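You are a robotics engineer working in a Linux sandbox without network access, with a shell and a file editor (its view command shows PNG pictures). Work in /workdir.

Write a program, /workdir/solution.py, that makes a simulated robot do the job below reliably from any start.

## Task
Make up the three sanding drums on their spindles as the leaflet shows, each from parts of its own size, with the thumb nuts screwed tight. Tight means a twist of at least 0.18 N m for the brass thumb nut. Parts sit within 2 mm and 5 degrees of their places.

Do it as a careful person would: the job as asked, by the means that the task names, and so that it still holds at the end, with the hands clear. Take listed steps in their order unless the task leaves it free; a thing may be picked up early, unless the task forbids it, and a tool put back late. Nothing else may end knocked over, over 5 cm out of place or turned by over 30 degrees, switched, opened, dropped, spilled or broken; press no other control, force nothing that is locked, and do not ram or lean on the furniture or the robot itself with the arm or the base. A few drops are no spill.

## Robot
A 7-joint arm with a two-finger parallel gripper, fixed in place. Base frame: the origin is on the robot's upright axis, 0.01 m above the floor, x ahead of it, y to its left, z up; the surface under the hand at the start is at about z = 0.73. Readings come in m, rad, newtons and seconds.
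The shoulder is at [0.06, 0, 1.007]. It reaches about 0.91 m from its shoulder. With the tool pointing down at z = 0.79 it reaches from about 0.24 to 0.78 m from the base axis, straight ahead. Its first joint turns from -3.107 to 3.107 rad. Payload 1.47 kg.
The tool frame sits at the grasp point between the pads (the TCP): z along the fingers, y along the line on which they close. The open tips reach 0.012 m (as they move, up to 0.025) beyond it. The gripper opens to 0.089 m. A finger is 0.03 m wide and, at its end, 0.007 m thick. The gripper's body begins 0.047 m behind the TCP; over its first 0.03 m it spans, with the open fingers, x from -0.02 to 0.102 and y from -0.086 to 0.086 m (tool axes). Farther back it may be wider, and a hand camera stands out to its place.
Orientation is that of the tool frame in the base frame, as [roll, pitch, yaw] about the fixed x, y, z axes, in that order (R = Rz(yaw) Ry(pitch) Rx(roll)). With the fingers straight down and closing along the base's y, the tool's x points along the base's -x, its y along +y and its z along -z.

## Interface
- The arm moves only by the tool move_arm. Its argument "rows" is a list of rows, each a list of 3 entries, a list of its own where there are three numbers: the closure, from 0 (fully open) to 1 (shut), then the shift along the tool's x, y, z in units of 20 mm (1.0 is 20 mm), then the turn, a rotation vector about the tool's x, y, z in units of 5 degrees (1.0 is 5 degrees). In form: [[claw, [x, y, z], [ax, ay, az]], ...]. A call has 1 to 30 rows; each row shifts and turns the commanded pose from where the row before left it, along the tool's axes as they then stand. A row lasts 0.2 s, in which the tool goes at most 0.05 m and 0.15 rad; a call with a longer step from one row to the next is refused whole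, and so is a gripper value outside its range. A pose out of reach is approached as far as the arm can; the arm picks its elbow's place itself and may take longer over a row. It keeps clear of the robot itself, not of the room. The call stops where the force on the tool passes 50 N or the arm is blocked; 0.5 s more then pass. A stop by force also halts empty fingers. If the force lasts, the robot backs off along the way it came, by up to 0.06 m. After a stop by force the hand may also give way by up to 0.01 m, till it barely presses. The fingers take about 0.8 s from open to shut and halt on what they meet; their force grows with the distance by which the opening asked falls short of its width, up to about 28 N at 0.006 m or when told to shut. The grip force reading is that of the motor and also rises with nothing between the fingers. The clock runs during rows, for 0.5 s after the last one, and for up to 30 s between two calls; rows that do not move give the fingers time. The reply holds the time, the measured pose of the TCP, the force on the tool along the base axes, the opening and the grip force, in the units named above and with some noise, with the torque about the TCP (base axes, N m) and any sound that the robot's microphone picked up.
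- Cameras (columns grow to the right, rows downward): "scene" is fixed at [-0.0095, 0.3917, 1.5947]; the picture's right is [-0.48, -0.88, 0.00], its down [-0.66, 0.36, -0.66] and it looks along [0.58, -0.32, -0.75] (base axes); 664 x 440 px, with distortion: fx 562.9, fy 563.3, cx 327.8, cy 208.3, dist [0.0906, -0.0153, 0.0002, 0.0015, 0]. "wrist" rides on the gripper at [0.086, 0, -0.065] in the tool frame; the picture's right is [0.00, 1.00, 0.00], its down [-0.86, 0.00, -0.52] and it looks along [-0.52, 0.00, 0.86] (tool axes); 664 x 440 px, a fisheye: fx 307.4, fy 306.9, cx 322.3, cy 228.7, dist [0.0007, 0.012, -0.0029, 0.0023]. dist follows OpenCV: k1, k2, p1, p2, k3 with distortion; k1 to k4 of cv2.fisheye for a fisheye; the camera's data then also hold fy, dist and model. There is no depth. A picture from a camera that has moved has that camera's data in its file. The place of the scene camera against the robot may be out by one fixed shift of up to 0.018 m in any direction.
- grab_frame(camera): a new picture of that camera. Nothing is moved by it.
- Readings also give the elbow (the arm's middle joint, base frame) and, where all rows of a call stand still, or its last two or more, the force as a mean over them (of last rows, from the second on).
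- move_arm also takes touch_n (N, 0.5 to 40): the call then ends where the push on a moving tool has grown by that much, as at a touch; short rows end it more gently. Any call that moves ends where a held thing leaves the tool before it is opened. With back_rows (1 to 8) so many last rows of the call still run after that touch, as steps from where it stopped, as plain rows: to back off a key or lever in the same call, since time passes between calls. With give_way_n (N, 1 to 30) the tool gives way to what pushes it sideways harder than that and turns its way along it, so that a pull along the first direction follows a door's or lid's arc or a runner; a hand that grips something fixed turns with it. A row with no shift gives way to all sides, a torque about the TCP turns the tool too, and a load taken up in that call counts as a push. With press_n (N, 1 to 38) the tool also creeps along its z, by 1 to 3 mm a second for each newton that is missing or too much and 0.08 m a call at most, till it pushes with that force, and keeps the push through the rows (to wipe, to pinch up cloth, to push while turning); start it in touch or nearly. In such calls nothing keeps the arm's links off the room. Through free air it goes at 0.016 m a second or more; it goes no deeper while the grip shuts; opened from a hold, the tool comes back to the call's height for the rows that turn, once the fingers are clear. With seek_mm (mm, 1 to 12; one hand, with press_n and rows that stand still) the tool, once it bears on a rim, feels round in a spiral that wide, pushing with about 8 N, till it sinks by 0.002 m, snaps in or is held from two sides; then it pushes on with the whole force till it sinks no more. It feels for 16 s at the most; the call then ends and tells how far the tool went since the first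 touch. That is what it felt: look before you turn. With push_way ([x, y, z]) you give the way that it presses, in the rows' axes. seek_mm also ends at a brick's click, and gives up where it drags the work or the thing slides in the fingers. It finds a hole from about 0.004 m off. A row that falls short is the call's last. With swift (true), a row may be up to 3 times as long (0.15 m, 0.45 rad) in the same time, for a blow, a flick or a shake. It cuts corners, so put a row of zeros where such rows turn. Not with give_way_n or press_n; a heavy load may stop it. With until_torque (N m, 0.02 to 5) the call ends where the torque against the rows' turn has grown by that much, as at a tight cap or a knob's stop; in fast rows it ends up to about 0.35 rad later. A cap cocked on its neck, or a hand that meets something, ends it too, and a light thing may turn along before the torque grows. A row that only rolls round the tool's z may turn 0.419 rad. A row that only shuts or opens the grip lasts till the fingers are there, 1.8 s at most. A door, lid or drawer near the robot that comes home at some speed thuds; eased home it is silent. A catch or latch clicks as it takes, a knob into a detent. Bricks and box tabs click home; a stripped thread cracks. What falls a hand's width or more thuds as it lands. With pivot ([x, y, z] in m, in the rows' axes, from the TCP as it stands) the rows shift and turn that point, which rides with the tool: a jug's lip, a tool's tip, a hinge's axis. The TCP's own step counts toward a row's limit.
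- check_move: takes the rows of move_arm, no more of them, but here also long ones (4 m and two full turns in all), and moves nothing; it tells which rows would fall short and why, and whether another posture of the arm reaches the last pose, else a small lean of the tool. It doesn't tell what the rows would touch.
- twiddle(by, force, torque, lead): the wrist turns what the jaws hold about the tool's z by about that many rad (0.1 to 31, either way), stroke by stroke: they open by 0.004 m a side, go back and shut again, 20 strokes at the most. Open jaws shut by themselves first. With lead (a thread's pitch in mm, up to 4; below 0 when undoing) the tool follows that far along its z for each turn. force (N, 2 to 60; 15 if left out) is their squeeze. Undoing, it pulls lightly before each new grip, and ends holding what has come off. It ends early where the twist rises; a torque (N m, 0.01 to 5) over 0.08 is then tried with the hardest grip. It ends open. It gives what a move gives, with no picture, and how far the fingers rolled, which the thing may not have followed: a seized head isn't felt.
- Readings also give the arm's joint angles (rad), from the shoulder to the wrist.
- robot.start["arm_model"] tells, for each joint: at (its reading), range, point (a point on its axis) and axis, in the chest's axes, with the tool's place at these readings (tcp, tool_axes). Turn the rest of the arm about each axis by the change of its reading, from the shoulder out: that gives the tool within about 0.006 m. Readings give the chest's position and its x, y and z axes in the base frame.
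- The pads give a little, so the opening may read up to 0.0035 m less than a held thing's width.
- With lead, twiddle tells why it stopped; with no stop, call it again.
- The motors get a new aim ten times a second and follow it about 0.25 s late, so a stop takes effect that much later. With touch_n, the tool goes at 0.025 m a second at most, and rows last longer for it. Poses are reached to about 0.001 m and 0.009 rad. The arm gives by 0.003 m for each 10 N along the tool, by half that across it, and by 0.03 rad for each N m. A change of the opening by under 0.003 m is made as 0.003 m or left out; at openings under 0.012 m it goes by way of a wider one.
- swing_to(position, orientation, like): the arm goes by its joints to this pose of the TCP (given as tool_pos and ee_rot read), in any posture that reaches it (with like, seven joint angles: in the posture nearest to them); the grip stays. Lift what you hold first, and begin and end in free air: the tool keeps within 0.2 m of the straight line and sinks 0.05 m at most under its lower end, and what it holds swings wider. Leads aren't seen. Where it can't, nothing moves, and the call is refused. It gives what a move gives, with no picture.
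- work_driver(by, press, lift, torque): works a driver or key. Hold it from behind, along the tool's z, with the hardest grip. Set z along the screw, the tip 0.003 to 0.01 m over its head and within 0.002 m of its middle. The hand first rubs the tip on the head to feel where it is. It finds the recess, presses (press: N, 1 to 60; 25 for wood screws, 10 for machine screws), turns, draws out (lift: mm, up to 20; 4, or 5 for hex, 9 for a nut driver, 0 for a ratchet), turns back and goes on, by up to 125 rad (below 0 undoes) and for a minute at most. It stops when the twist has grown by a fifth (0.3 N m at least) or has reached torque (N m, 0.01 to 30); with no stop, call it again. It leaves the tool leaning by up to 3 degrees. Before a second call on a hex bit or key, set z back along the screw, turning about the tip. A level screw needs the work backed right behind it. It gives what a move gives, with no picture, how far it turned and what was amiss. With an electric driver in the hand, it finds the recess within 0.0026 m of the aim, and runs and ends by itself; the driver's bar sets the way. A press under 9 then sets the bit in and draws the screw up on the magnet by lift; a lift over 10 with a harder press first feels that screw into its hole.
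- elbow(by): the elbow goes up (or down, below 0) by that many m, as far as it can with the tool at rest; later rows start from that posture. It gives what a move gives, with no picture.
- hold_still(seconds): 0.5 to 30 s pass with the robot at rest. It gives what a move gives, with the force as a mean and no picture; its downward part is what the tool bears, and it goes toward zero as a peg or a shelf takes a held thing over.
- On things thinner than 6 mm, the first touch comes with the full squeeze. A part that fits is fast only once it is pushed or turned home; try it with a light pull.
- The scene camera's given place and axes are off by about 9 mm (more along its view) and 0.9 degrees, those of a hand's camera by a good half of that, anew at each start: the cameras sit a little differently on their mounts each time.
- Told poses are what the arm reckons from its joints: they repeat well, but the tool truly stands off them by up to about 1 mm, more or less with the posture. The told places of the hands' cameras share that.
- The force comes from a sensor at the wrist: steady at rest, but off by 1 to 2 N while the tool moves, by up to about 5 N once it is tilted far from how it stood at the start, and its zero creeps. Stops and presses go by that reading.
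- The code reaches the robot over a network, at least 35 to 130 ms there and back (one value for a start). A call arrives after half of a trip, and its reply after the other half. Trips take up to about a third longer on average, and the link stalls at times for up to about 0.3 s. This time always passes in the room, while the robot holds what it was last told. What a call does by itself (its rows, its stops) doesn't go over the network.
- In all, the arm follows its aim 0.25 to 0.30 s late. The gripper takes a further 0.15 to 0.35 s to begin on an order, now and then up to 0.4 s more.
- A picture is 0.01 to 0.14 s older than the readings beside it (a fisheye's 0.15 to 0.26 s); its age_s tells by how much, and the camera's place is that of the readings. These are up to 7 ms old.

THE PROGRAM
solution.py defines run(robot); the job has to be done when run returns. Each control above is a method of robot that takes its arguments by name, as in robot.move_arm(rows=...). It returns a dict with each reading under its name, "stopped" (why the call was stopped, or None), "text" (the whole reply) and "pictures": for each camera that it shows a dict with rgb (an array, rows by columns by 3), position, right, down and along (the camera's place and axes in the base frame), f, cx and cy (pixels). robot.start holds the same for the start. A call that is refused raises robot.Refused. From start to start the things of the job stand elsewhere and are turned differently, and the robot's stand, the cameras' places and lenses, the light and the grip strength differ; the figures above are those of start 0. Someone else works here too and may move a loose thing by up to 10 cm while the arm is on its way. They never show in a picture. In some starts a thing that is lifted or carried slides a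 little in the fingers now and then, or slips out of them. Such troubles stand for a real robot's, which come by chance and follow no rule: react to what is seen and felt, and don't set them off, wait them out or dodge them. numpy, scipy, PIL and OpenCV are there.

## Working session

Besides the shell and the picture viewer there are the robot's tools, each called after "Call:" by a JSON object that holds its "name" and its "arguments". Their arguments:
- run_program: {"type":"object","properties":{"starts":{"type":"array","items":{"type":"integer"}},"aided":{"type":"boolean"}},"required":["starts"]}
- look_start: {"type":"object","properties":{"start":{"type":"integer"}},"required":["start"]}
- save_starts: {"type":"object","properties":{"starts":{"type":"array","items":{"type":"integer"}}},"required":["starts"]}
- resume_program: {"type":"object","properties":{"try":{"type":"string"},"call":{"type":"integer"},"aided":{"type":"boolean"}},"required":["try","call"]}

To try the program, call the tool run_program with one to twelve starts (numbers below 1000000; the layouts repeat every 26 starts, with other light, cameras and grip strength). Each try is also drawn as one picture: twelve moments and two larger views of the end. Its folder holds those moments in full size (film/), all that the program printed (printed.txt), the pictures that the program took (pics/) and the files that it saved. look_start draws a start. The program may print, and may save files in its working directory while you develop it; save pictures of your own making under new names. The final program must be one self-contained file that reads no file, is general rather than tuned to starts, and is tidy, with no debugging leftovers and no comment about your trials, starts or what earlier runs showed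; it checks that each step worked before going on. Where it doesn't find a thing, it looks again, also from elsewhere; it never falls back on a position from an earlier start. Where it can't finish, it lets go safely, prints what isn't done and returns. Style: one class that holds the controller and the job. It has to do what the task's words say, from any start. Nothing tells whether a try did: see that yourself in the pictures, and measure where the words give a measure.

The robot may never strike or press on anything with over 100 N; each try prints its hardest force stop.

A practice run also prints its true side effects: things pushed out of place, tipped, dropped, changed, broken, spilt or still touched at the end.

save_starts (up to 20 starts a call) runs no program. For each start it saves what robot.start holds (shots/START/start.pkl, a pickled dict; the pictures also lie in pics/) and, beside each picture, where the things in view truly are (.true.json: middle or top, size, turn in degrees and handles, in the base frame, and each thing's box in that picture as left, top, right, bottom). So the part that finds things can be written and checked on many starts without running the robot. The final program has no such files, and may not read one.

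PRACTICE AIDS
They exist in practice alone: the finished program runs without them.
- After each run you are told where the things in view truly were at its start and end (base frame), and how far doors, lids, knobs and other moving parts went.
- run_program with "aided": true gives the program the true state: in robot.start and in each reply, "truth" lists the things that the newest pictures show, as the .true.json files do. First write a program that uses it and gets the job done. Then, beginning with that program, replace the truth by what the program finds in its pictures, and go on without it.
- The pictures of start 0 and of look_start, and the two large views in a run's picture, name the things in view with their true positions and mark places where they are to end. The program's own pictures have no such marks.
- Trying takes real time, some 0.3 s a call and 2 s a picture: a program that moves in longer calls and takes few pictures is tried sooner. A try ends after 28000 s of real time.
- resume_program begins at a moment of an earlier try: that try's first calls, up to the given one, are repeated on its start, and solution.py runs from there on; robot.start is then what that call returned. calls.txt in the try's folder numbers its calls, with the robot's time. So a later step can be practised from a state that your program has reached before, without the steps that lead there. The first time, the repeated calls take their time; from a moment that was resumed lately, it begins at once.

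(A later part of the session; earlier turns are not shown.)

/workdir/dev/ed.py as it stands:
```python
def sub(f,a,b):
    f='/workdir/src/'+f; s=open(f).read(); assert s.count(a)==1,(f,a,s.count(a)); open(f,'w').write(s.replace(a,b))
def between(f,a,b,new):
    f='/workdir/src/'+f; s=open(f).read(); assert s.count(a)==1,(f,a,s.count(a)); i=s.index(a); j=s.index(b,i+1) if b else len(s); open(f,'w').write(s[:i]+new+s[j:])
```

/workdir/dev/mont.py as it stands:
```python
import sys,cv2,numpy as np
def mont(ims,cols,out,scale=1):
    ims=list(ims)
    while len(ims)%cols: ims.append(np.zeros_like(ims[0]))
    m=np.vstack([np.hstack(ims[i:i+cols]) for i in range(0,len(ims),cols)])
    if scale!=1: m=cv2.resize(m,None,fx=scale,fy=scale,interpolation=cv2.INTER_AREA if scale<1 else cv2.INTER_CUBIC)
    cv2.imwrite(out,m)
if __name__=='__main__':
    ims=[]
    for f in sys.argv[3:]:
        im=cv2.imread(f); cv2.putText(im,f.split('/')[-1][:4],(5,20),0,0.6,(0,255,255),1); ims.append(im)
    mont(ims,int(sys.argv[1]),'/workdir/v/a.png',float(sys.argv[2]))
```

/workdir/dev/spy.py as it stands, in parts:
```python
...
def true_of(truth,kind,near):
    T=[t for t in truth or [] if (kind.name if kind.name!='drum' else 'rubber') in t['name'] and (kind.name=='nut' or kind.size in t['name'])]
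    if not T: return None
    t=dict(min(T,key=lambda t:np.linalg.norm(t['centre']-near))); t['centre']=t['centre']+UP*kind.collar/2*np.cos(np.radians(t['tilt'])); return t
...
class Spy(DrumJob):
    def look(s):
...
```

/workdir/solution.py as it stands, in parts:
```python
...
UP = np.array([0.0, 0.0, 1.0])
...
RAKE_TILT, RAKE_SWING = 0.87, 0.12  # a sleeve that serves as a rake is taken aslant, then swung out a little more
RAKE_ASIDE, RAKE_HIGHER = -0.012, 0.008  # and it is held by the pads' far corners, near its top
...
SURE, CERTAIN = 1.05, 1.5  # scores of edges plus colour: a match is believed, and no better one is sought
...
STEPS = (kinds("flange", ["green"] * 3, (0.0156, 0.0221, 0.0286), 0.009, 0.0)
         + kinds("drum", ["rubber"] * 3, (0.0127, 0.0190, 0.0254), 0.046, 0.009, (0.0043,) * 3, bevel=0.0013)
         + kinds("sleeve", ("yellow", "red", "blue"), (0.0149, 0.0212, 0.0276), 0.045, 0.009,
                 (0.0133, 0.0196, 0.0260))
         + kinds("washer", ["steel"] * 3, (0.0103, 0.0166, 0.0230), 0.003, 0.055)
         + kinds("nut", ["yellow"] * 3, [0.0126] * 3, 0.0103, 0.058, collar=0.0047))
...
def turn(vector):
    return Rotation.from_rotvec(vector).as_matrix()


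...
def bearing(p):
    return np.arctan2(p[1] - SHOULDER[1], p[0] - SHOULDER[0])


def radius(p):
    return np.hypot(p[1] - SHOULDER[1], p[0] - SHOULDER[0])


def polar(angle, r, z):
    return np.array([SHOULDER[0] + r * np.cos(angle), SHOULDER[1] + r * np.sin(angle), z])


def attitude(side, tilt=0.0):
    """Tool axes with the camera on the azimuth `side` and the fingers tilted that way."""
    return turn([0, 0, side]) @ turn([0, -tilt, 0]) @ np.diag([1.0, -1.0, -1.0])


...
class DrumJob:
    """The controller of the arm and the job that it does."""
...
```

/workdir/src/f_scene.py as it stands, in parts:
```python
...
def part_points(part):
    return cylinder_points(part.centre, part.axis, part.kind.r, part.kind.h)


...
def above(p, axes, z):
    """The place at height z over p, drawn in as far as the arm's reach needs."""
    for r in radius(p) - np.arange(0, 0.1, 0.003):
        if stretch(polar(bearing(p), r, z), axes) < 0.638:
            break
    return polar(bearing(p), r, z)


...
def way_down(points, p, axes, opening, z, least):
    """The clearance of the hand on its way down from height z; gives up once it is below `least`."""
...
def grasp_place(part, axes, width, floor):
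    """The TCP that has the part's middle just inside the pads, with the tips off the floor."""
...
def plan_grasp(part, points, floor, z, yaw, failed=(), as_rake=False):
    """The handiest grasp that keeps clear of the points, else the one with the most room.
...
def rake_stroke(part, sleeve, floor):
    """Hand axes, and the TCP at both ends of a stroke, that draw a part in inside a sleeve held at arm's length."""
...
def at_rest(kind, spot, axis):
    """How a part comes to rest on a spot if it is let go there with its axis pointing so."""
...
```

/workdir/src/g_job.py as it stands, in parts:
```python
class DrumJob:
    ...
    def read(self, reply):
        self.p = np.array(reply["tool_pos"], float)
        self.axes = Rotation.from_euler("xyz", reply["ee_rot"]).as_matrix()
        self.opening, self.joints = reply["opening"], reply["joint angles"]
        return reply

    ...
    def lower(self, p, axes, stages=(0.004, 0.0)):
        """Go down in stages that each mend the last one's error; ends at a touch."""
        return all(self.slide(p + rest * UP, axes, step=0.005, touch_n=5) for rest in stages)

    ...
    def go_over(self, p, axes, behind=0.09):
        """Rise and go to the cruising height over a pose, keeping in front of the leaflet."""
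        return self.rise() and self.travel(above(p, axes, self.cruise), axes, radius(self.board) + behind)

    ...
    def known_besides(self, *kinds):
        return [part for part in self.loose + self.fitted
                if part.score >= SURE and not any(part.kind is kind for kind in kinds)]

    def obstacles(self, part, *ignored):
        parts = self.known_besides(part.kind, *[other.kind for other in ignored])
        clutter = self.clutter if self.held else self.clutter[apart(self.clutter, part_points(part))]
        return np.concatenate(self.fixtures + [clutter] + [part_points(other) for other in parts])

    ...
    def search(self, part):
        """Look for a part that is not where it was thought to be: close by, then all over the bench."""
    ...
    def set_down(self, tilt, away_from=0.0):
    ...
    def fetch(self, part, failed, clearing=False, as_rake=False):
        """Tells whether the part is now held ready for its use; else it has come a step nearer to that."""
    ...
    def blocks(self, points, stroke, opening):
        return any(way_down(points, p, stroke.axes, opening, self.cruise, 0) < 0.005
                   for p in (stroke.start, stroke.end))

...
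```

```bash
cd /workdir && cat dev/spy.py dev/onlydraw.py dev/brief.sh dev/t_reach.py dev/ed.py; ls; ls tries 2>/dev/null | tail
```

```text
# ---- development only ----
import pickle, time, sys
np.set_printoptions(precision=4,suppress=True,linewidth=220)
LOG=[]; EVENTS=[]; TW=[]
def _nm(k): return k.size[0].upper()+k.name
def _mm(v): return np.round(np.asarray(v)*1000,1)
def note(*a):
    s=' '.join(str(x) for x in a); EVENTS.append(s); print('!!',s)
def true_of(truth,kind,near):
    T=[t for t in truth or [] if (kind.name if kind.name!='drum' else 'rubber') in t['name'] and (kind.name=='nut' or kind.size in t['name'])]
    if not T: return None
    t=dict(min(T,key=lambda t:np.linalg.norm(t['centre']-near))); t['centre']=t['centre']+UP*kind.collar/2*np.cos(np.radians(t['tilt'])); return t
class Tap:
    def __init__(s,r): s.r=r; s.n=0; s.truth=None; s.start=r.start; s.Refused=r.Refused; s.tw=0
    def __getattr__(s,name):
        f=getattr(s.r,name)
        def g(**k):
            s.n+=1; o=f(**k)
            if name=='grab_frame': s.truth=o.get('truth')
            elif name!='check_move': s.last=o
            if name=='twiddle': s.tw+=1; print('   twiddle',s.n,k['torque'],o['fingers rolled'],o['strokes'],o['stopped'],o['joint angles'])
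            elif o.get('stopped'):
                touch='changed by as much' in o['stopped']
                print('   stop',s.n,name,'touch' if touch else o['stopped'],o['tool_pos'],o['force'],o['opening'])
                if not touch: EVENTS.append(f"{s.n} {o['stopped'][15:50]}")
            for l in o['text'].split('\n'):
                if l.startswith(('sound','heard','seek','felt')): note(s.n,l)
            return o
        return g
_plan=plan_grasp; _cal=calibrate; _confirm=confirm; _pih=pose_in_hand
def calibrate(v,p):
    o=_cal(v,p); print('calibrate',o)
    if o[2]<0.65: note('calibration',o[2])
    return o
def plan_grasp(part,*a):
    t=time.process_time(); g=_plan(part,*a)
    if sys._getframe(1).f_code.co_name!='plan': return g
    if g: print(' plan',_nm(part.kind),part.centre,part.axis,'r %.3f side %.0f tilt %.0f lean %.0f gap %.1f width %.0f margin %.0f square %s stretch %.3f cpu %.1f'%(radius(part.centre),np.degrees(wrap(np.arctan2(g.axes[0,1],-g.axes[1,1])-bearing(part.centre))),np.degrees(g.tilt),np.degrees(g.lean),g.gap*1000,g.width*1000,(g.opening-g.width)*500,g.ready,stretch(g.p,g.axes),time.process_time()-t))
    if not g or g.gap<0.003: note('tight',_nm(part.kind),g and round(g.gap*1000,1))
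    return g
def confirm(view,part):
    c0,a0=part.centre.copy(),part.axis.copy(); who=sys._getframe(1).f_code.co_name
    ok=_confirm(view,part)
    c,ax,e=fit_part([view],part.kind,part.centre,part.axis,np.array([0.003,0.003,0,0,0,0.1]),reaches=(3,2,2)); col=colour_score(view,part.kind,c[None],ax[None])
    t=true_of(view.truth,part.kind,c); view.asks.append((who,part.kind,c0,a0,ok))
    print('  confirm',who,_nm(part.kind),'view',view.index,'call',view.call,ok,'edges %.2f colour %.2f'%(e,col[0][0]),'shift',_mm(c-c0)[:2],'err',t and _mm(c-t['centre']))
    if not ok: note('unconfirmed',who,_nm(part.kind),'v',view.index,'e %.2f c %.2f'%(e,col[0][0]),t and round(np.linalg.norm(c-t['centre'])*1000))
    return ok
def pose_in_hand(view,kind,c,a):
    c1,a1=_pih(view,kind,c,a)
    if np.linalg.norm(c1-c)>0.0008 or abs(a1[0]-a[0])>0.01: note('slide seen',_nm(kind),_mm(c1-c),'%.0f deg'%np.degrees(a1[0]),'v',view.index)
    return c1,a1
class Spy(DrumJob):
    def look(s):
        v=DrumJob.look(s); v.index=len(LOG); v.call=s.robot.n; v.truth=s.robot.truth; v.tag=sys._getframe(1).f_code.co_name; v.asks=[]
        v.held=None
        if s.held:
            h=s.held; v.held=(h.part.kind,h.centre.copy(),h.axis.copy()); c=v.tool_p+v.tool_axes@h.centre; t=true_of(v.truth,h.part.kind,c)
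            if t:
                d=(t['centre']-c)@v.tool_axes; print('  in hand: true-believed',_mm(d),t['tilt'],'view',v.index)
                if np.linalg.norm(d)>0.002 or 1<t['tilt']<179: note('slipped',_nm(h.part.kind),_mm(d),t['tilt'],'v',v.index)
        d={k:x for k,x in vars(v).items() if k not in('light','map','grain','clear','rgb')}; d['png']=cv2.imencode('.png',v.rgb)[1]
        d['state']=pickle.dumps((s.loose,s.fitted))
        LOG.append(d); return v
    def map_bench(s):
        o=DrumJob.map_bench(s)
        for m in s.loose:
            print(_nm(m.kind),m.centre,'%.2f %.2f'%(getattr(m,'edges',0),m.score))
            if m.score<1.15: note('weak',_nm(m.kind),round(m.score,2))
        s.first=[Record(**vars(m)) for m in s.loose]; return o
    def travel(s,p,axes,*a):
        o=DrumJob.travel(s,p,axes,*a); ang=np.degrees(Rotation.from_matrix(axes.T@s.axes).magnitude())
        if o and (np.linalg.norm(s.p-p)>0.005 or ang>2): note('off target',s.robot.n,_mm(s.p-p),round(ang,1),s.joints)
        return o
    def search(s,part,*a):
        c0=part.centre.copy(); n=len(LOG); call=s.robot.n; t0=time.process_time()
        o=DrumJob.search(s,part,*a); t=true_of(sum([d['truth'] or [] for d in LOG[-4:]],[]),part.kind,part.centre)
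        note('search',_nm(part.kind),o,'call',call,'v',n,'+',len(LOG)-n,'moved',round(np.linalg.norm((part.centre-c0)[:2])*1000),'at',np.round(_mm(s.from_board(part.centre))),'tilt %.0f score %.2f'%(np.degrees(np.arccos(np.clip(part.axis[2],-1,1))),part.score),'err',t and (round(float(np.linalg.norm(part.centre-t['centre']))*1000,1),t['tilt']),'cpu %.0f'%(time.process_time()-t0)); return o
    def thread_on(s,kind):
        o=DrumJob.thread_on(s,kind); print('  thread_on',_nm(kind),o,'call',s.robot.n,_mm(s.p+s.axes@s.held.centre-s.seat_of(kind)),s.robot.last['gripper_force'])
        if not o: note('not threaded',_nm(kind),s.robot.n)
        return o
    def try_twist(s,k):
        n=s.robot.n; o=DrumJob.try_twist(s,k); print('  twist',o,'call',s.robot.n); TW.append('%.2f/%d'%(o,s.robot.n-n-5)); return o
    def feel_board(s):
        z=s.board[2]; DrumJob.feel_board(s); TW.append('dz %.1f'%((s.board[2]-z)*1000)); print('felt',s.board[2]-z)
    def pick(s,part,g):
        o=DrumJob.pick(s,part,g); print('  pick',_nm(part.kind),o,'call',s.robot.n,s.joints,s.opening)
        if not o: note('pick failed',_nm(part.kind),s.robot.n)
        return o
    def set_down(s,tilt,*a):
        t0=time.process_time(); part=s.held.part; DrumJob.set_down(s,tilt,*a); print('  set down',_nm(part.kind),'call',s.robot.n,np.degrees(tilt).round(),s.from_board(part.centre),part.axis,s.joints,'cpu %.1f'%(time.process_time()-t0))
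JOB=Spy
def run(robot):
    j=JOB(Tap(robot))
    try: j.run()
    finally:
        pickle.dump(({k:v for k,v in vars(j).items() if k!='robot'},LOG),open('log.pkl','wb'))
        print('.'*2000); print('\n'.join(e for e in dict.fromkeys(EVENTS) if not e.startswith(('DROP','search','not thr','pick fail','slipped')) and 'left the tool' not in e and 'thud' not in e)[-700:]); print('fitted',len(j.fitted),'twists',*TW,'cpu %.0f'%time.process_time())

class OnlyDraw(JOB):
    def fit(s,part): pass
    def slide(s,p,axes=None,step=0.02,**o):
        ok=DrumJob.slide(s,p,axes,step,**o)
        if sys._getframe(1).f_code.co_name=='rake_in':
            l=s.robot.last; v=s.look(); t=true_of(v.truth,STEPS[-1],s.p)
            print('DRAG',s.robot.n,ok,'r %.4f z %.4f'%(radius(s.p),s.p[2]),'to go',_mm(p-s.p),l['force'],s.joints,'view',v.index,t and (round(radius(t['centre']),4),t['tilt']))
        return ok
JOB=OnlyDraw
_low=DrumJob.lower
def lower(s,p,axes,*a):
    ok=_low(s,p,axes,*a)
    if sys._getframe(1).f_code.co_name=='rake_in':
        l=s.robot.last; v=s.look(); print('LOWER',s.robot.n,ok,_mm(p-s.p),l['force'],s.joints,'view',v.index)
    return ok
OnlyDraw.lower=lower
#!/bin/bash
# short story of a try
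for d in "$@"; do echo "== $d"; sed '/^\.\.\.\./,$d' $d/printed.txt | grep -E "^!! (DROP|search|pick failed|unconf|slipped|slide|off)|^ plan|set down|Stopped|thread_on \w+ True" | uniq -w 95 | sed -E 's/^!! //; s/ \[[^]]*\] \[[^]]*\] r / r /; s/ width.*square/ sq/; s/ stretch.*//; s/(set down \w+) call [0-9]+ (\S+).*/\1 \2/; s/ cpu.*//; s/(thread_on \w+) True.*/\1/; s/ +/ /g; s/\. / /g; s/True call/c/'; done
exec(open('dev/lib.py').read())
from collections import defaultdict
D=defaultdict(lambda:defaultdict(list))
for st in sorted(int(s) for s in os.listdir('shots')):
    T={}
    for c in ('scene','wrist'):
        for t in json.load(open(f'/workdir/shots/{st}/pics/000_{c}.true.json'))['things']: T[(t['name'],tuple(t['centre']))]=t
    T=[t for t in T.values() if 'leaflet' not in t['name'] and 'spacer' not in t['name']]
    t=max(T,key=lambda t:radius(t['centre'])); w=[t for t in T if t['name']=='large washer'][0]['centre']
    D[st%26][(round(w[0]/0.03),round(w[1]/0.03))].append((st,round(w[2]-0.0155,3),round(float(radius(t['centre'])),3),t['name'].split()[-1],len(T)))
for l in sorted(D):
    if len(sys.argv)>1 and len(D[l])<2: continue
    for k,v in D[l].items(): print(l,k,v[0][2],v[0][3],'n',len(v),'tables',*sorted(x[1] for x in v),'| e.g.',v[-1][0])
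def sub(f,a,b):
    f='/workdir/src/'+f; s=open(f).read(); assert s.count(a)==1,(f,a,s.count(a)); open(f,'w').write(s.replace(a,b))
def between(f,a,b,new):
    f='/workdir/src/'+f; s=open(f).read(); assert s.count(a)==1,(f,a,s.count(a)); i=s.index(a); j=s.index(b,i+1) if b else len(s); open(f,'w').write(s[:i]+new+s[j:])
dev
pics
runs
shots
solution.py
solution_v5.py
src
src_v2
src_v3
src_v4
src_v5
start0
v
```

```bash
cd /workdir && ls runs | tail -3; ls runs/039* ; grep -E "DRAG|LOWER|plan|pick|set down|search|stop|in hand" runs/039*/*/printed.txt 2>/dev/null | cut -c1-260 | head -60; cat dev/lib.py | head -40
```

```text
031_start127
038_start116
039_start116
calls.txt
film
film.png
log.pkl
pics
printed.txt
solution.py
import sys,pickle,glob,json,os
sys.path.insert(0,'/workdir/dev')
from mont import mont
for f in sorted(glob.glob('/workdir/src/*.py')): exec(compile(open(f).read(),f,'exec'))
np.set_printoptions(precision=4,suppress=True,linewidth=200)
def load_log(path,mount=np.zeros(6),margin=25):
    L=pickle.load(open(path,'rb')); V=[]
    for t,o,r in L:
        v=make_view(o['pictures']['wrist'],np.array(r['tool_pos']),Rotation.from_euler('xyz',r['ee_rot']).as_matrix(),r['opening'],mount,margin); v.tag=t; v.truth=o.get('truth',[]); V.append(v)
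    return V
def truth_of(st):
    T={}
    for c in ('scene','wrist'):
        for t in json.load(open(f'/workdir/shots/{st%26}/pics/000_{c}.true.json'))['things']: T[(t['name'],tuple(t['centre']))]=t
    return list(T.values())
def show(v,contours=(),scale=2,gain=150,mask=False):
    im=cv2.resize(np.clip(balanced(v)[:,:,::-1]*gain,0,255).astype(np.uint8),None,fx=scale,fy=scale,interpolation=cv2.INTER_CUBIC)
    if mask:
        cs,_=cv2.findContours(cv2.resize(v.clear,None,fx=scale,fy=scale,interpolation=0),cv2.RETR_LIST,1); cv2.drawContours(im,cs,-1,(255,0,255),1)
    for c in contours:
        for u in (project(v,c[:,0])+0.5)*scale-0.5:
            if np.abs(u).max()<1e4: cv2.circle(im,tuple(np.round(u).astype(int)),1,(0,0,255),-1)
    return im
def revive(d):
    v=Record(**d); v.grey=table_colour(v.rgb)
    v.light=balanced(v,2.2); v.stuff=v.grain=None; mask_hand(v,1); return v
class Run:
    def __init__(s,name):
        s.name=name; st,s.log=pickle.load(open(glob.glob(f'/workdir/runs/{name}/log.pkl')[0],'rb')); s.job=DrumJob.__new__(DrumJob); vars(s.job).update(st)
    def __getitem__(s,i):
        if isinstance(i,slice): return [s[k] for k in range(len(s.log))[i]]
        d=dict(s.log[i]); d['rgb']=cv2.imdecode(d.pop('png'),1); return revive(d)
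def kind_of(k):
    if isinstance(k,str): return [x for x in STEPS if x.size[0].upper()+x.name==k][0]
    return [x for x in STEPS if x.size==k.size and x.name==k.name][0]
def nm(k): return k.size[0].upper()+k.name
def crop(v,k,c,a=UP,size=400,half=None,gain=170,mask=True,more=()):
    sc=3; im=show(v,[part_contour(v.p,k,c,a)[0]]+list(more),sc,gain,mask); u=(project(v,c)+0.5)*sc
    s=int(sc*307*(half or max(k.r,k.h/2)*2)/np.linalg.norm(v.p-c))
    return cv2.resize(cv2.getRectSubPix(im,(2*s,2*s),tuple(map(float,u))),(size,size),interpolation=cv2.INTER_AREA)
```

```bash
cd /workdir && grep -E "DRAG|LOWER|plan|pick|set down|search|stop|in hand" runs/039_start116/printed.txt | cut -c1-240 | head -60
```

```text
   stop 62 move_arm touch [0.5578, -0.238, 0.7805] [0.1, -0.3, 1.1] 0.02
   stop 63 move_arm touch [0.5579, -0.238, 0.7805] [-0.1, -0.5, 0.9] 0.02
 plan Ssleeve [ 0.4922 -0.6326  0.7556] [-0.  0.  1.] r 0.766 side 5 tilt 15 lean 0 gap 20.0 width 30 margin 8 square False stretch 0.624 cpu 0.1
  confirm pick Ssleeve view 19 call 73 True edges 1.00 colour 0.95 shift [-0.3  0.1] err [-0.8 -0.4 -0.4]
  pick Ssleeve True call 81 [-0.831, 1.018, -0.346, 0.819, 0.358, 1.093, -0.216] 0.0288
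   stop 85 move_arm touch [0.3157, -0.4397, 0.7761] [-0.5, -0.4, 1.2] 0.0288
  set down Ssleeve call 86 15.0 [ 0.1988 -0.1948  0.0005] [0. 0. 1.] [-0.611, 0.375, -0.382, 2.311, 0.476, 0.246, -0.356] cpu 0.1
 plan Lsleeve [ 0.3746 -0.6032  0.7556] [0. 0. 1.] r 0.680 side 32 tilt 50 lean 0 gap 20.0 width 55 margin 6 square True stretch 0.460 cpu 0.0
  confirm pick Lsleeve view 22 call 97 True edges 1.00 colour 0.00 shift [-0.3 -0.1] err [-0.1  0.3 -0.4]
  pick Lsleeve True call 105 [-1.059, 0.447, -0.159, 1.88, 1.494, 0.552, -1.906] 0.0533
  in hand: true-believed [ 2.1 -1.7 -0.2] 7 view 24
LOWER 112 True [  0.4  -0.1 -20.4] [-1.6, -0.9, 4.3] [-0.681, 1.464, -0.534, 0.695, 1.382, 0.141, -0.829] view 24
  in hand: true-believed [ 2.  -2.1 -0.2] 7 view 25
LOWER 116 True [-0.2  0.2 -0.4] [-1.6, -1.1, 4.1] [-0.707, 1.536, -0.536, 0.613, 1.361, 0.14, -0.801] view 25
  in hand: true-believed [15.8 -1.2  2.9] 49 view 26
DRAG 119 True r 0.7719 z 0.7762 to go [ 1.  -1.   0.7] [-1.8, -1.0, 3.8] [-0.553, 1.107, -0.471, 1.237, 2.508, 0.162, -2.084] view 26 (np.float64(0.8853), 0)
   stop 125 move_arm touch [0.3224, -0.3314, 0.7804] [-0.9, 0.4, 4.1] 0.0527
  set down Lsleeve call 126 50.0 [ 0.0671 -0.1957  0.0005] [0. 0. 1.] [-0.799, 0.504, -0.499, 2.159, 1.079, 1.297, -2.7] cpu 0.1
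!! search Lnut True call 126 v 27 + 4 moved 111 at [413. 115. -12.] tilt 0 score 1.66 err (0.9, 0) cpu 1
 plan Lsleeve [ 0.343  -0.3153  0.7556] [0. 0. 1.] r 0.424 side 38 tilt 50 lean 0 gap 20.0 width 55 margin 6 square True stretch 0.231 cpu 0.0
!! search Lsleeve True call 147 v 32 + 4 moved 49 at [  24. -172.    0.] tilt 0 score 1.31 err (0.8, 0) cpu 1
 plan Lsleeve [ 0.3748 -0.2777  0.7556] [-0.  0.  1.] r 0.420 side 41 tilt 50 lean 0 gap 20.0 width 55 margin 6 square True stretch 0.236 cpu 0.0
  confirm pick Lsleeve view 37 call 171 True edges 1.00 colour 0.00 shift [-0.1  0.1] err [-0.   0.  -0.4]
  pick Lsleeve True call 179 [-1.281, -0.272, 0.237, 2.719, 1.436, 0.787, -2.197] 0.0533
  in hand: true-believed [ 2.1 -2.6 -0.5] 7 view 39
LOWER 185 True [ -0.7   0.7 -20. ] [-1.3, -1.1, 4.0] [-0.71, 1.386, -0.346, 0.778, 1.356, 0.054, -0.983] view 39
  in hand: true-believed [ 1.9 -2.2 -0.6] 7 view 40
LOWER 189 True [ 0.  -0.3 -0.2] [-1.7, -1.3, 4.1] [-0.719, 1.44, -0.346, 0.733, 1.342, 0.051, -0.963] view 40
  in hand: true-believed [14.6 -1.7  4.9] 48 view 41
DRAG 192 True r 0.7638 z 0.7763 to go [0.4 0.8 0.4] [-1.7, -1.0, 3.7] [-0.579, 1.061, -0.431, 1.281, 2.595, 0.173, -2.213] view 41 (np.float64(0.8623), 0)
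   stop 198 move_arm touch [0.3238, -0.3305, 0.7808] [-0.7, 0.3, 3.7] 0.0533
  set down Lsleeve call 199 50.0 [ 0.0661 -0.1946  0.0005] [0. 0. 1.] [-0.826, 0.494, -0.468, 2.162, 1.072, 1.285, -2.693] cpu 0.1
!! search Lnut True call 199 v 42 + 4 moved 99 at [397.  99. -12.] tilt 0 score 1.51 err (0.4, 0) cpu 1
```

```bash
cd /workdir && cat > dev/onlydraw2.py <<'EOF'

class OnlyDraw(JOB):
    def fit(s,part): pass
    def slide(s,p,axes=None,step=0.02,**o):
        if sys._getframe(1).f_code.co_name!='rake_in': return DrumJob.slide(s,p,axes,step,**o)
        p0,a0=s.p.copy(),s.axes.copy(); sw=Rotation.from_matrix(axes@a0.T).as_rotvec(); n=int(round(np.linalg.norm(p-p0)/0.008))
        for k in range(0,n+1):
            ok=k==0 or DrumJob.slide(s,p0+(p-p0)*k/n,turn(sw*k/n)@a0,step,**o)
            l=s.robot.last; v=s.look(); t=true_of(v.truth,STEPS[-1],s.p); u=true_of(v.truth,STEPS[8],s.p)
            if not (t and u): print('none'); continue
            a=np.radians(u['tilt']); low=u['centre'][2]-0.0225*np.cos(a)-0.0276*np.sin(a)-(t['centre'][2]-0.00985)
            print('DRAG',s.robot.n,ok,'r %.4f z %.4f'%(radius(s.p),s.p[2]),l['force'],'nut r %.4f'%radius(t['centre']),t['tilt'],'sleeve r %.4f'%radius(u['centre']),u['tilt'],'low %.1f'%(low*1000),s.opening,l['gripper_force'])
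        return ok
JOB=OnlyDraw
EOF
cat src/*.py dev/spy.py dev/onlydraw2.py > solution.py
```

```text
(no output)
```

Call:
{"name": "run_program", "arguments": {"starts": [116], "aided": true}}

```text
start 116: the program ran to its end; ended at 419 s after 271 calls; force stops 0; side effects: none; picture: runs/040_start116/film.png
truly, at the start (base frame, m): small flange middle [0.359, -0.143, 0.738], turned -124.0 degrees; small rubber drum middle [0.701, -0.016, 0.757], turned 43.0 degrees; small sanding sleeve middle [0.492, -0.634, 0.756], turned 147.0 degrees; small washer middle [0.642, -0.33, 0.749], turned -98.0 degrees; medium flange middle [0.397, -0.217, 0.738], turned 139.0 degrees; medium rubber drum middle [0.593, -0.08, 0.757], turned 165.0 degrees; medium sanding sleeve middle [0.461, -0.315, 0.756], turned -16.0 degrees; medium washer middle [0.632, -0.375, 0.749], turned -101.0 degrees; large flange middle [0.463, 0.089, 0.738], turned 171.0 degrees; large rubber drum middle [0.83, -0.08, 0.757], turned 26.0 degrees; large sanding sleeve middle [0.373, -0.604, 0.756], turned 22.0 degrees; large washer middle [0.658, -0.242, 0.749], turned -101.0 degrees; brass thumb nut middle [0.482, -0.509, 0.741], turned 136.0 degrees; brass thumb nut middle [0.594, -0.733, 0.741], turned -25.0 degrees; brass thumb nut middle [0.593, -0.457, 0.741], turned 86.0 degrees
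truly, at the end (base frame, m): small flange middle [0.359, -0.143, 0.738], turned -124.0 degrees; small rubber drum middle [0.701, -0.016, 0.757], turned 43.0 degrees; small sanding sleeve middle [0.319, -0.445, 0.756], turned 138.0 degrees; small washer middle [0.642, -0.33, 0.749], turned -98.0 degrees; medium flange middle [0.397, -0.217, 0.738], turned 139.0 degrees; medium rubber drum middle [0.593, -0.08, 0.757], turned 165.0 degrees; medium sanding sleeve middle [0.461, -0.315, 0.756], turned -16.0 degrees; medium washer middle [0.632, -0.375, 0.749], turned -101.0 degrees; large flange middle [0.463, 0.089, 0.738], turned 171.0 degrees; large rubber drum middle [0.83, -0.08, 0.757], turned 26.0 degrees; large sanding sleeve middle [0.353, -0.292, 0.756], turned 149.0 degrees; large washer middle [0.658, -0.242, 0.749], turned -101.0 degrees; brass thumb nut middle [0.482, -0.509, 0.741], turned 136.0 degrees; brass thumb nut middle [0.563, -0.686, 0.741], turned -20.0 degrees; brass thumb nut middle [0.593, -0.457, 0.741], turned 86.0 degrees
 r 0.8506 0 sleeve r 0.8012 39 low 0.6 0.0524 4.5
   stop 253 move_arm touch [0.3083, -0.3273, 0.7803] [-0.7, 0.1, 3.7] 0.0524
  set down Lsleeve call 254 50.0 [ 0.0662 -0.21    0.0005] [0. 0. 1.] [-0.831, 0.473, -0.492, 2.203, 1.068, 1.278, -2.71] cpu 0.1
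!! search Lnut True call 254 v 60 + 4 moved 89 at [388.  91. -12.] tilt 0 score 1.51 err (1.1, 0) cpu 1
All three drums are made up. Twist borne by their nuts: .
................................................................................................................................................................................................................................................................................................................................................................................................................................................................................................................................................................................................................................................................................................................................................................................................................................................................................................................................................................................................................................................................................................................................................................................................................................................................................................................................................................................................................................................................................................................................................................................................................................................................................................................................................................................................................................................................................................................................................................................................................................................................................
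unconfirmed fetch Lsleeve v 40 e 0.00 c -0.07 48
fitted 0 twists dz -0.6 cpu 17
```

```bash
cd /workdir && grep -E "DRAG|none" runs/040_start116/printed.txt | cut -c1-200
```

```text
DRAG 114 True r 0.8662 z 0.7765 [-1.9, -0.7, 3.8] nut r 0.9069 0 sleeve r 0.8951 6 low 1.2 0.0533 6.5
DRAG 117 True r 0.8580 z 0.7767 [-1.8, -1.1, 3.9] nut r 0.9019 0 sleeve r 0.8873 7 low 1.8 0.0533 6.6
DRAG 120 True r 0.8503 z 0.7760 [-1.7, -1.2, 4.0] nut r 0.8953 0 sleeve r 0.8793 9 low -0.0 0.0533 6.7
DRAG 123 True r 0.8416 z 0.7768 [-1.4, -1.3, 4.5] nut r 0.8875 0 sleeve r 0.8715 11 low -0.9 0.0533 6.6
DRAG 126 True r 0.8339 z 0.7774 [-0.7, -1.8, 6.5] nut r 0.8825 0 sleeve r 0.8651 14 low -0.0 0.0533 6.7
DRAG 129 True r 0.8257 z 0.7782 [-0.9, -1.6, 8.2] nut r 0.8825 0 sleeve r 0.8598 24 low 0.7 0.0527 6.6
DRAG 132 True r 0.8177 z 0.7772 [-0.9, -0.7, 8.6] nut r 0.8825 0 sleeve r 0.8543 34 low 0.4 0.0527 6.3
DRAG 135 True r 0.8079 z 0.7747 [-0.7, 0.3, 8.1] nut r 0.8825 0 sleeve r 0.8470 46 low 0.0 0.0527 6.9
DRAG 138 True r 0.7995 z 0.7746 [-1.6, -1.1, 3.8] nut r 0.8825 0 sleeve r 0.8395 55 low 2.0 0.0527 6.7
DRAG 141 True r 0.7928 z 0.7764 [-1.9, -1.0, 3.6] nut r 0.8825 0 sleeve r 0.8329 55 low 4.0 0.0527 5.9
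DRAG 144 True r 0.7839 z 0.7762 [-1.8, -0.9, 3.7] nut r 0.8825 0 sleeve r 0.8243 55 low 4.0 0.0527 6.4
DRAG 147 True r 0.7762 z 0.7763 [-1.6, -1.2, 3.9] nut r 0.8825 0 sleeve r 0.8157 55 low 4.0 0.0527 5.8
DRAG 214 True r 0.8512 z 0.7772 [-1.9, -0.8, 3.9] nut r 0.8825 0 sleeve r 0.8801 7 low 2.8 0.0536 6.7
DRAG 217 True r 0.8432 z 0.7768 [-1.9, -1.0, 3.9] nut r 0.8825 0 sleeve r 0.8720 7 low 2.8 0.0536 6.7
DRAG 220 True r 0.8346 z 0.7766 [-1.8, -1.0, 3.8] nut r 0.8795 0 sleeve r 0.8637 8 low 1.4 0.0536 6.1
DRAG 223 True r 0.8266 z 0.7775 [-1.7, -1.1, 3.9] nut r 0.8729 0 sleeve r 0.8570 10 low 1.5 0.0536 6.4
DRAG 226 True r 0.8185 z 0.7768 [-1.5, -1.4, 4.2] nut r 0.8656 0 sleeve r 0.8493 11 low 1.1 0.0536 5.5
DRAG 229 True r 0.8102 z 0.7772 [-1.6, -1.0, 4.0] nut r 0.8587 0 sleeve r 0.8415 13 low 1.4 0.0533 6.0
DRAG 232 True r 0.8021 z 0.7773 [-1.6, -1.2, 4.1] nut r 0.8529 0 sleeve r 0.8343 15 low 0.6 0.0533 5.9
DRAG 235 True r 0.7940 z 0.7774 [-1.7, -1.3, 3.9] nut r 0.8506 0 sleeve r 0.8270 17 low 0.9 0.0533 6.0
DRAG 238 True r 0.7851 z 0.7773 [-1.5, -1.2, 4.0] nut r 0.8506 0 sleeve r 0.8179 18 low 0.6 0.0533 5.6
DRAG 241 True r 0.7780 z 0.7776 [-1.4, -1.7, 6.2] nut r 0.8506 0 sleeve r 0.8120 20 low 0.9 0.0533 5.7
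DRAG 244 True r 0.7687 z 0.7772 [-1.5, -1.5, 6.5] nut r 0.8506 0 sleeve r 0.8057 30 low 0.2 0.0527 5.0
DRAG 247 True r 0.7612 z 0.7762 [-1.6, -1.2, 4.0] nut r 0.8506 0 sleeve r 0.8012 39 low 0.6 0.0524 4.5
```

```bash
cd /workdir && python3 - <<'EOF'
exec(open('dev/ed.py').read())
between('f_scene.py','def rake_stroke','def middle_height','''def rake_stroke(part, sleeve, floor):
    """The hand's poses at both ends of a stroke that draws a part in inside a sleeve held at arm's length.

    The drag swings the sleeve outward in the pads, so the hand swings back as it goes.
    """
    angle, kind = bearing(part.centre), sleeve.kind
    taken, axes = attitude(0, RAKE_TILT), attitude(angle, RAKE_TILT + RAKE_SWING)
    foot = -(grasp_place(at_rest(kind, np.zeros(3), UP), taken, 2 * kind.r, 0) + [RAKE_ASIDE, 0, RAKE_HIGHER]) @ taken
    p = np.append(part.centre[:2], floor + 0.001 + RAKE_SWING * kind.r) - axes @ foot
    start = above(p, axes, p[2])
    if np.linalg.norm(start - p) > kind.bore - part.kind.r:
        return None
    return (start, axes), (polar(angle, radius(start) - 0.05, p[2] + 0.002), attitude(angle, RAKE_TILT - RAKE_SWING))


''')
between('g_job.py','    def blocks','    # Fitting','''    def blocks(self, points, poses, opening):
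        return any(way_down(points, p, axes, opening, self.cruise, 0) < 0.005 for p, axes in poses)

    def rake_in(self, part):
        """If a part lies beyond the fingers' reach, set the widest sleeve over it and draw it nearer."""
        sleeve, failed = max(self.loose, key=lambda other: other.kind.bore), []
        for _ in range(12):
            if not all(thing.score >= SURE or self.search(thing) for thing in (part, sleeve)):
                return
            if plan_grasp(part, np.zeros((0, 3)), self.table, self.cruise, self.board[3]):
                return
            stroke, opening = rake_stroke(part, sleeve, self.table), 2 * sleeve.kind.r
            if not stroke or self.blocks(self.obstacles(part, *self.loose), stroke, opening):
                return
            in_the_way = [other for other in self.known_besides(part.kind, sleeve.kind)
                          if self.blocks(part_points(other), stroke, opening)]
            if in_the_way:
                self.fetch(in_the_way[0], failed, clearing=True)
            elif self.fetch(sleeve, failed, as_rake=True):
                start, end = stroke
                if self.go_over(*start) and self.lower(*start, (0.05, 0.02)):
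                    self.lower(*start)
                    self.slide(*end, step=0.004, touch_n=8)
                self.set_down(RAKE_TILT - RAKE_SWING, 0.35)
                part.score = sleeve.score = 0

''')
EOF
python3 dev/t_reach.py | awk '$4>0.84' ; cat src/*.py dev/spy.py dev/onlydraw2.py > solution.py
```

```text
4 (24, 4) 0.841 drum n 5 tables 0.731 0.739 0.745 0.745 0.747 | e.g. 7882
8 (25, 3) 0.861 sleeve n 7 tables 0.731 0.736 0.737 0.738 0.744 0.747 0.75 | e.g. 7886
10 (23, 2) 0.857 sleeve n 7 tables 0.736 0.737 0.738 0.74 0.744 0.745 0.749 | e.g. 7888
12 (23, -5) 0.842 nut n 3 tables 0.744 0.746 0.749 | e.g. 5316
12 (22, -8) 0.907 nut n 4 tables 0.73 0.733 0.733 0.738 | e.g. 5342
17 (24, 0) 0.851 nut n 7 tables 0.731 0.732 0.733 0.734 0.735 0.749 0.749 | e.g. 7895
20 (19, -16) 0.854 drum n 7 tables 0.731 0.736 0.738 0.738 0.739 0.745 0.746 | e.g. 7898
24 (17, -18) 0.861 sleeve n 2 tables 0.744 0.747 | e.g. 5250
```

Call:
{"name": "run_program", "arguments": {"starts": [116,5342], "aided": true}}

```text
start 116: the program ran to its end; ended at 430 s after 280 calls; force stops 0; side effects: none; picture: runs/041_start116/film.png
truly, at the start (base frame, m): small flange middle [0.359, -0.143, 0.738], turned -124.0 degrees; small rubber drum middle [0.701, -0.016, 0.757], turned 43.0 degrees; small sanding sleeve middle [0.492, -0.634, 0.756], turned 147.0 degrees; small washer middle [0.642, -0.33, 0.749], turned -98.0 degrees; medium flange middle [0.397, -0.217, 0.738], turned 139.0 degrees; medium rubber drum middle [0.593, -0.08, 0.757], turned 165.0 degrees; medium sanding sleeve middle [0.461, -0.315, 0.756], turned -16.0 degrees; medium washer middle [0.632, -0.375, 0.749], turned -101.0 degrees; large flange middle [0.463, 0.089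, 0.738], turned 171.0 degrees; large rubber drum middle [0.83, -0.08, 0.757], turned 26.0 degrees; large sanding sleeve middle [0.373, -0.604, 0.756], turned 22.0 degrees; large washer middle [0.658, -0.242, 0.749], turned -101.0 degrees; brass thumb nut middle [0.482, -0.509, 0.741], turned 136.0 degrees; brass thumb nut middle [0.594, -0.733, 0.741], turned -25.0 degrees; brass thumb nut middle [0.593, -0.457, 0.741], turned 86.0 degrees
truly, at the end (base frame, m): small flange middle [0.359, -0.143, 0.738], turned -124.0 degrees; small rubber drum middle [0.701, -0.016, 0.757], turned 43.0 degrees; small sanding sleeve middle [0.319, -0.444, 0.756], turned 138.0 degrees; small washer middle [0.642, -0.33, 0.749], turned -98.0 degrees; medium flange middle [0.397, -0.217, 0.738], turned 139.0 degrees; medium rubber drum middle [0.593, -0.08, 0.757], turned 165.0 degrees; medium sanding sleeve middle [0.461, -0.315, 0.756], turned -16.0 degrees; medium washer middle [0.632, -0.375, 0.749], turned -101.0 degrees; large flange middle [0.463, 0.089, 0.738], turned 171.0 degrees; large rubber drum middle [0.83, -0.08, 0.757], turned 26.0 degrees; large sanding sleeve middle [0.588, -0.706, 0.756], turned 6.0 degrees; large washer middle [0.658, -0.242, 0.749], turned -101.0 degrees; brass thumb nut middle [0.482, -0.509, 0.741], turned 136.0 degrees; brass thumb nut middle [0.58, -0.71, 0.741], turned -26.0 degrees; brass thumb nut middle [0.593, -0.457, 0.741], turned 86.0 degrees
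h Lsleeve True call 209 v 48 + 17 moved 420 at [404. 120.   0.] tilt 0 score 1.82 err (0.8, 0) cpu 2
!! tight Lsleeve None
!! tight Lsleeve None
!! tight Lsleeve None
!! tight Lsleeve None
Stopped: the hand cannot get at the large sleeve. Not done: small flange, medium flange, large flange, small drum, medium drum, large drum, small sleeve, medium sleeve, large sleeve, small washer, medium washer, large washer, small nut, medium nut, large nut.
...............................................................................................................................................................................................................................................................................................................................................................................................................................................................................................................................................................................................................................................................................................................................................................................................................................................................................................................................................................................................................................................................................................................................................................................................................................................................................................................................................................................................................................................................................................................................................................................................................................................................................................................................................................................................................................................................................................................................................................................................................................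.................................................
tight Lsleeve None
fitted 0 twists dz -0.5 cpu 25

start 5342: the program ran to its end; ended at 281 s after 176 calls; force stops 0; side effects: none; picture: runs/041_start5342/film.png
truly, at the start (base frame, m): small flange middle [0.359, -0.143, 0.737], turned -124.0 degrees; small rubber drum middle [0.701, -0.016, 0.756], turned 43.0 degrees; small sanding sleeve middle [0.492, -0.634, 0.755], turned 147.0 degrees; small washer middle [0.642, -0.331, 0.748], turned -98.0 degrees; medium flange middle [0.397, -0.217, 0.737], turned 139.0 degrees; medium rubber drum middle [0.593, -0.08, 0.756], turned 165.0 degrees; medium sanding sleeve middle [0.461, -0.315, 0.755], turned -16.0 degrees; medium washer middle [0.632, -0.375, 0.748], turned -101.0 degrees; large flange middle [0.463, 0.089, 0.737], turned 171.0 degrees; large rubber drum middle [0.83, -0.08, 0.756], turned 26.0 degrees; large sanding sleeve middle [0.373, -0.604, 0.755], turned 22.0 degrees; large washer middle [0.658, -0.243, 0.748], turned -101.0 degrees; brass thumb nut middle [0.482, -0.509, 0.74], turned 136.0 degrees; brass thumb nut middle [0.594, -0.733, 0.74], turned -25.0 degrees; brass thumb nut middle [0.593, -0.457, 0.74], turned 86.0 degrees
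truly, at the end (base frame, m): small flange middle [0.359, -0.143, 0.737], turned -124.0 degrees; small rubber drum middle [0.701, -0.016, 0.756], turned 43.0 degrees; small sanding sleeve middle [0.318, -0.446, 0.755], turned 138.0 degrees; small washer middle [0.642, -0.331, 0.748], turned -98.0 degrees; medium flange middle [0.397, -0.217, 0.737], turned 139.0 degrees; medium rubber drum middle [0.593, -0.08, 0.756], turned 165.0 degrees; medium sanding sleeve middle [0.461, -0.315, 0.755], turned -16.0 degrees; medium washer middle [0.632, -0.375, 0.748], turned -101.0 degrees; large flange middle [0.463, 0.089, 0.737], turned 171.0 degrees; large rubber drum middle [0.83, -0.08, 0.756], turned 26.0 degrees; large sanding sleeve middle [0.342, -0.386, 0.755], turned -61.0 degrees; large washer middle [0.658, -0.243, 0.748], turned -101.0 degrees; brass thumb nut middle [0.482, -0.509, 0.74], turned 136.0 degrees; brass thumb nut middle [0.576, -0.707, 0.74], turned -17.0 degrees; brass thumb nut middle [0.593, -0.457, 0.74], turned 86.0 degrees
137 move_arm touch [0.3577, -0.338, 0.781] [0.2, -1.1, 1.3] 0.0525
  set down Lsleeve call 138 43.0 [ 0.1096 -0.1793  0.0005] [0. 0. 1.] [0.852, 1.297, -1.236, 2.419, 1.101, 0.49, 0.759] cpu 0.1
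!! search Lnut True call 138 v 31 + 4 moved 29 at [408. 110. -12.] tilt 0 score 1.58 err (1.4, 0) cpu 0
!! search Lsleeve True call 157 v 35 + 4 moved 27 at [ 136. -183.    0.] tilt 0 score 1.71 err (0.7, 0) cpu 0
All three drums are made up. Twist borne by their nuts: .
................................................................................................................................................................................................................................................................................................................................................................................................................................................................................................................................................................................................................................................................................................................................................................................................................................................................................................................................................................................................................................................................................................................................................................................................................................................................................................................................................................................................................................................................................................................................................................................................................................................................................................................................................................................................................................................................................................................................................................................................................................................................................

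fitted 0 twists dz -0.1 cpu 14
```

```bash
cd /workdir && for s in 116 5342; do echo == $s; sed '/^\.\.\.\./,$d' runs/041_start$s/printed.txt | tail -n +20 | grep -vE "in hand|slipped|confirm" | cut -c1-200; done
```

```text
== 116
 plan Ssleeve [ 0.4924 -0.6323  0.7559] [-0.  0.  1.] r 0.766 side 5 tilt 15 lean 0 gap 20.0 width 30 margin 8 square False stretch 0.623 cpu 0.1
  pick Ssleeve True call 81 [-0.892, 0.993, -0.197, 0.84, 0.209, 1.065, -0.168] 0.0288
   stop 85 move_arm touch [0.3148, -0.4392, 0.7766] [-0.4, -0.4, 0.9] 0.0288
  set down Ssleeve call 86 15.0 [ 0.1986 -0.1958  0.0005] [0. 0. 1.] [-0.796, 0.347, -0.215, 2.33, 0.274, 0.215, -0.204] cpu 0.1
 plan Lsleeve [ 0.3746 -0.6029  0.7559] [0. 0. 1.] r 0.680 side 32 tilt 50 lean 0 gap 20.0 width 55 margin 6 square True stretch 0.460 cpu 0.0
  pick Lsleeve True call 104 [-1.293, 0.445, 0.122, 1.883, 1.415, 0.456, -1.906] 0.0533
DRAG 113 True r 0.8664 z 0.7766 [-1.7, -0.9, 3.7] nut r 0.9069 0 sleeve r 0.8956 6 low 2.2 0.0533 6.3
DRAG 116 True r 0.8581 z 0.7768 [-1.5, -1.1, 3.6] nut r 0.9011 0 sleeve r 0.8865 6 low 1.2 0.0533 6.9
DRAG 119 True r 0.8490 z 0.7774 [-1.7, -1.1, 3.4] nut r 0.8925 0 sleeve r 0.8779 6 low 0.2 0.0533 5.6
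DRAG 122 True r 0.8412 z 0.7781 [-1.7, -1.1, 3.8] nut r 0.8853 0 sleeve r 0.8709 7 low 0.8 0.0533 5.6
DRAG 125 True r 0.8336 z 0.7798 [-0.5, -2.2, 5.8] nut r 0.8809 0 sleeve r 0.8648 11 low -0.9 0.0533 6.8
DRAG 128 True r 0.8252 z 0.7816 [0.0, -1.3, 8.6] nut r 0.8801 0 sleeve r 0.8590 21 low 0.6 0.0533 6.9
   stop 129 move_arm stopped in row 4: the held thing left the tool; the commanded pose is now the measured one [0.5389, -0.6593, 0.7732] [-1.6, -0.8, 2.6] 0.0504
DRAG 131 False r 0.8150 z 0.7733 [-1.6, -0.8, 2.6] nut r 0.8801 0 sleeve r 0.8816 0 low 0.0 0.0504 0.1
  set down Lsleeve call 138 43.0 [ 0.1107 -0.1802  0.0005] [0. 0. 1.] [0.82, 1.283, -1.183, 2.41, 1.103, 0.438, 0.763] cpu 0.1
!! search Lnut True call 138 v 31 + 17 moved 25 at [410. 113. -12.] tilt 0 score 1.20 err (1.0, 0) cpu 10
!! search Lsleeve True call 209 v 48 + 17 moved 420 at [404. 120.   0.] tilt 0 score 1.82 err (0.8, 0) cpu 2
!! tight Lsleeve None
!! tight Lsleeve None
!! tight Lsleeve None
!! tight Lsleeve None
Stopped: the hand cannot get at the large sleeve. Not done: small flange, medium flange, large flange, small drum, medium drum, large drum, small sleeve, medium sleeve, large sleeve, small washer, med
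== 5342
 plan Ssleeve [ 0.4915 -0.6331  0.7545] [-0.  0.  1.] r 0.766 side 5 tilt 15 lean 0 gap 20.0 width 30 margin 8 square False stretch 0.624 cpu 0.1
  pick Ssleeve True call 81 [-0.909, 0.983, -0.15, 0.859, 0.168, 1.047, -0.15] 0.0283
   stop 85 move_arm touch [0.3149, -0.4405, 0.7762] [-0.5, 0.0, 0.4] 0.0283
  set down Ssleeve call 86 15.0 [ 0.1994 -0.1948  0.0005] [0. 0. 1.] [-0.876, 0.347, -0.147, 2.327, 0.199, 0.215, -0.15] cpu 0.1
 plan Lsleeve [ 0.3736 -0.6037  0.7545] [-0.  0.  1.] r 0.680 side 33 tilt 50 lean 0 gap 20.0 width 55 margin 6 square True stretch 0.460 cpu 0.0
  pick Lsleeve True call 104 [-1.412, 0.457, 0.267, 1.888, 1.358, 0.401, -1.876] 0.0528
DRAG 113 True r 0.8656 z 0.7753 [-1.0, -2.2, 0.7] nut r 0.9069 0 sleeve r 0.8947 7 low 1.8 0.0528 7.6
DRAG 116 True r 0.8578 z 0.7758 [-0.7, -2.0, 0.6] nut r 0.9019 0 sleeve r 0.8869 6 low 2.2 0.0528 7.2
DRAG 119 True r 0.8479 z 0.7758 [-0.8, -2.1, 0.7] nut r 0.8925 0 sleeve r 0.8775 8 low 0.4 0.0528 6.9
DRAG 122 True r 0.8414 z 0.7764 [-0.4, -1.7, 1.2] nut r 0.8861 0 sleeve r 0.8711 8 low 0.4 0.0528 7.3
DRAG 125 True r 0.8324 z 0.7773 [-1.3, -2.7, 2.3] nut r 0.8775 0 sleeve r 0.8619 9 low -0.0 0.0528 7.0
DRAG 128 True r 0.8247 z 0.7794 [-0.3, -3.0, 4.3] nut r 0.8753 0 sleeve r 0.8567 16 low 0.3 0.0528 7.4
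DRAG 131 True r 0.8158 z 0.7795 [0.2, -1.4, 6.8] nut r 0.8753 0 sleeve r 0.8509 27 low -0.1 0.0528 7.1
   stop 137 move_arm touch [0.3577, -0.338, 0.781] [0.2, -1.1, 1.3] 0.0525
  set down Lsleeve call 138 43.0 [ 0.1096 -0.1793  0.0005] [0. 0. 1.] [0.852, 1.297, -1.236, 2.419, 1.101, 0.49, 0.759] cpu 0.1
!! search Lnut True call 138 v 31 + 4 moved 29 at [408. 110. -12.] tilt 0 score 1.58 err (1.4, 0) cpu 0
!! search Lsleeve True call 157 v 35 + 4 moved 27 at [ 136. -183.    0.] tilt 0 score 1.71 err (0.7, 0) cpu 0
All three drums are made up. Twist borne by their nuts: .
```

```bash
cd /workdir && python3 - <<'EOF'
exec(open('dev/ed.py').read())
between('f_scene.py','    angle, kind = bearing(part.centre), sleeve.kind','def middle_height','''    angle, kind = bearing(part.centre), sleeve.kind
    taken = attitude(0, RAKE_TILT)
    foot = -(grasp_place(at_rest(kind, np.zeros(3), UP), taken, 2 * kind.r, 0) + [RAKE_ASIDE, 0, RAKE_HIGHER]) @ taken
    outward, inward = (attitude(angle, RAKE_TILT + swing) for swing in (RAKE_SWING, -RAKE_SWING))
    far, near = (polar(angle, radius(part.centre) - drawn, floor + 0.002 + RAKE_SWING * kind.r) - axes @ foot
                 for drawn, axes in ((0.0, outward), (0.07, inward)))
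    start = above(far, outward, far[2])
    if np.linalg.norm(start - far) > kind.bore - part.kind.r:
        return None
    return (start, outward), (near, inward)


''')
sub('g_job.py','self.slide(*end, step=0.004, touch_n=8)','self.slide(*end, step=0.004, touch_n=3)')
EOF
cat src/*.py dev/spy.py dev/onlydraw.py > solution.py
```

```text
(no output)
```

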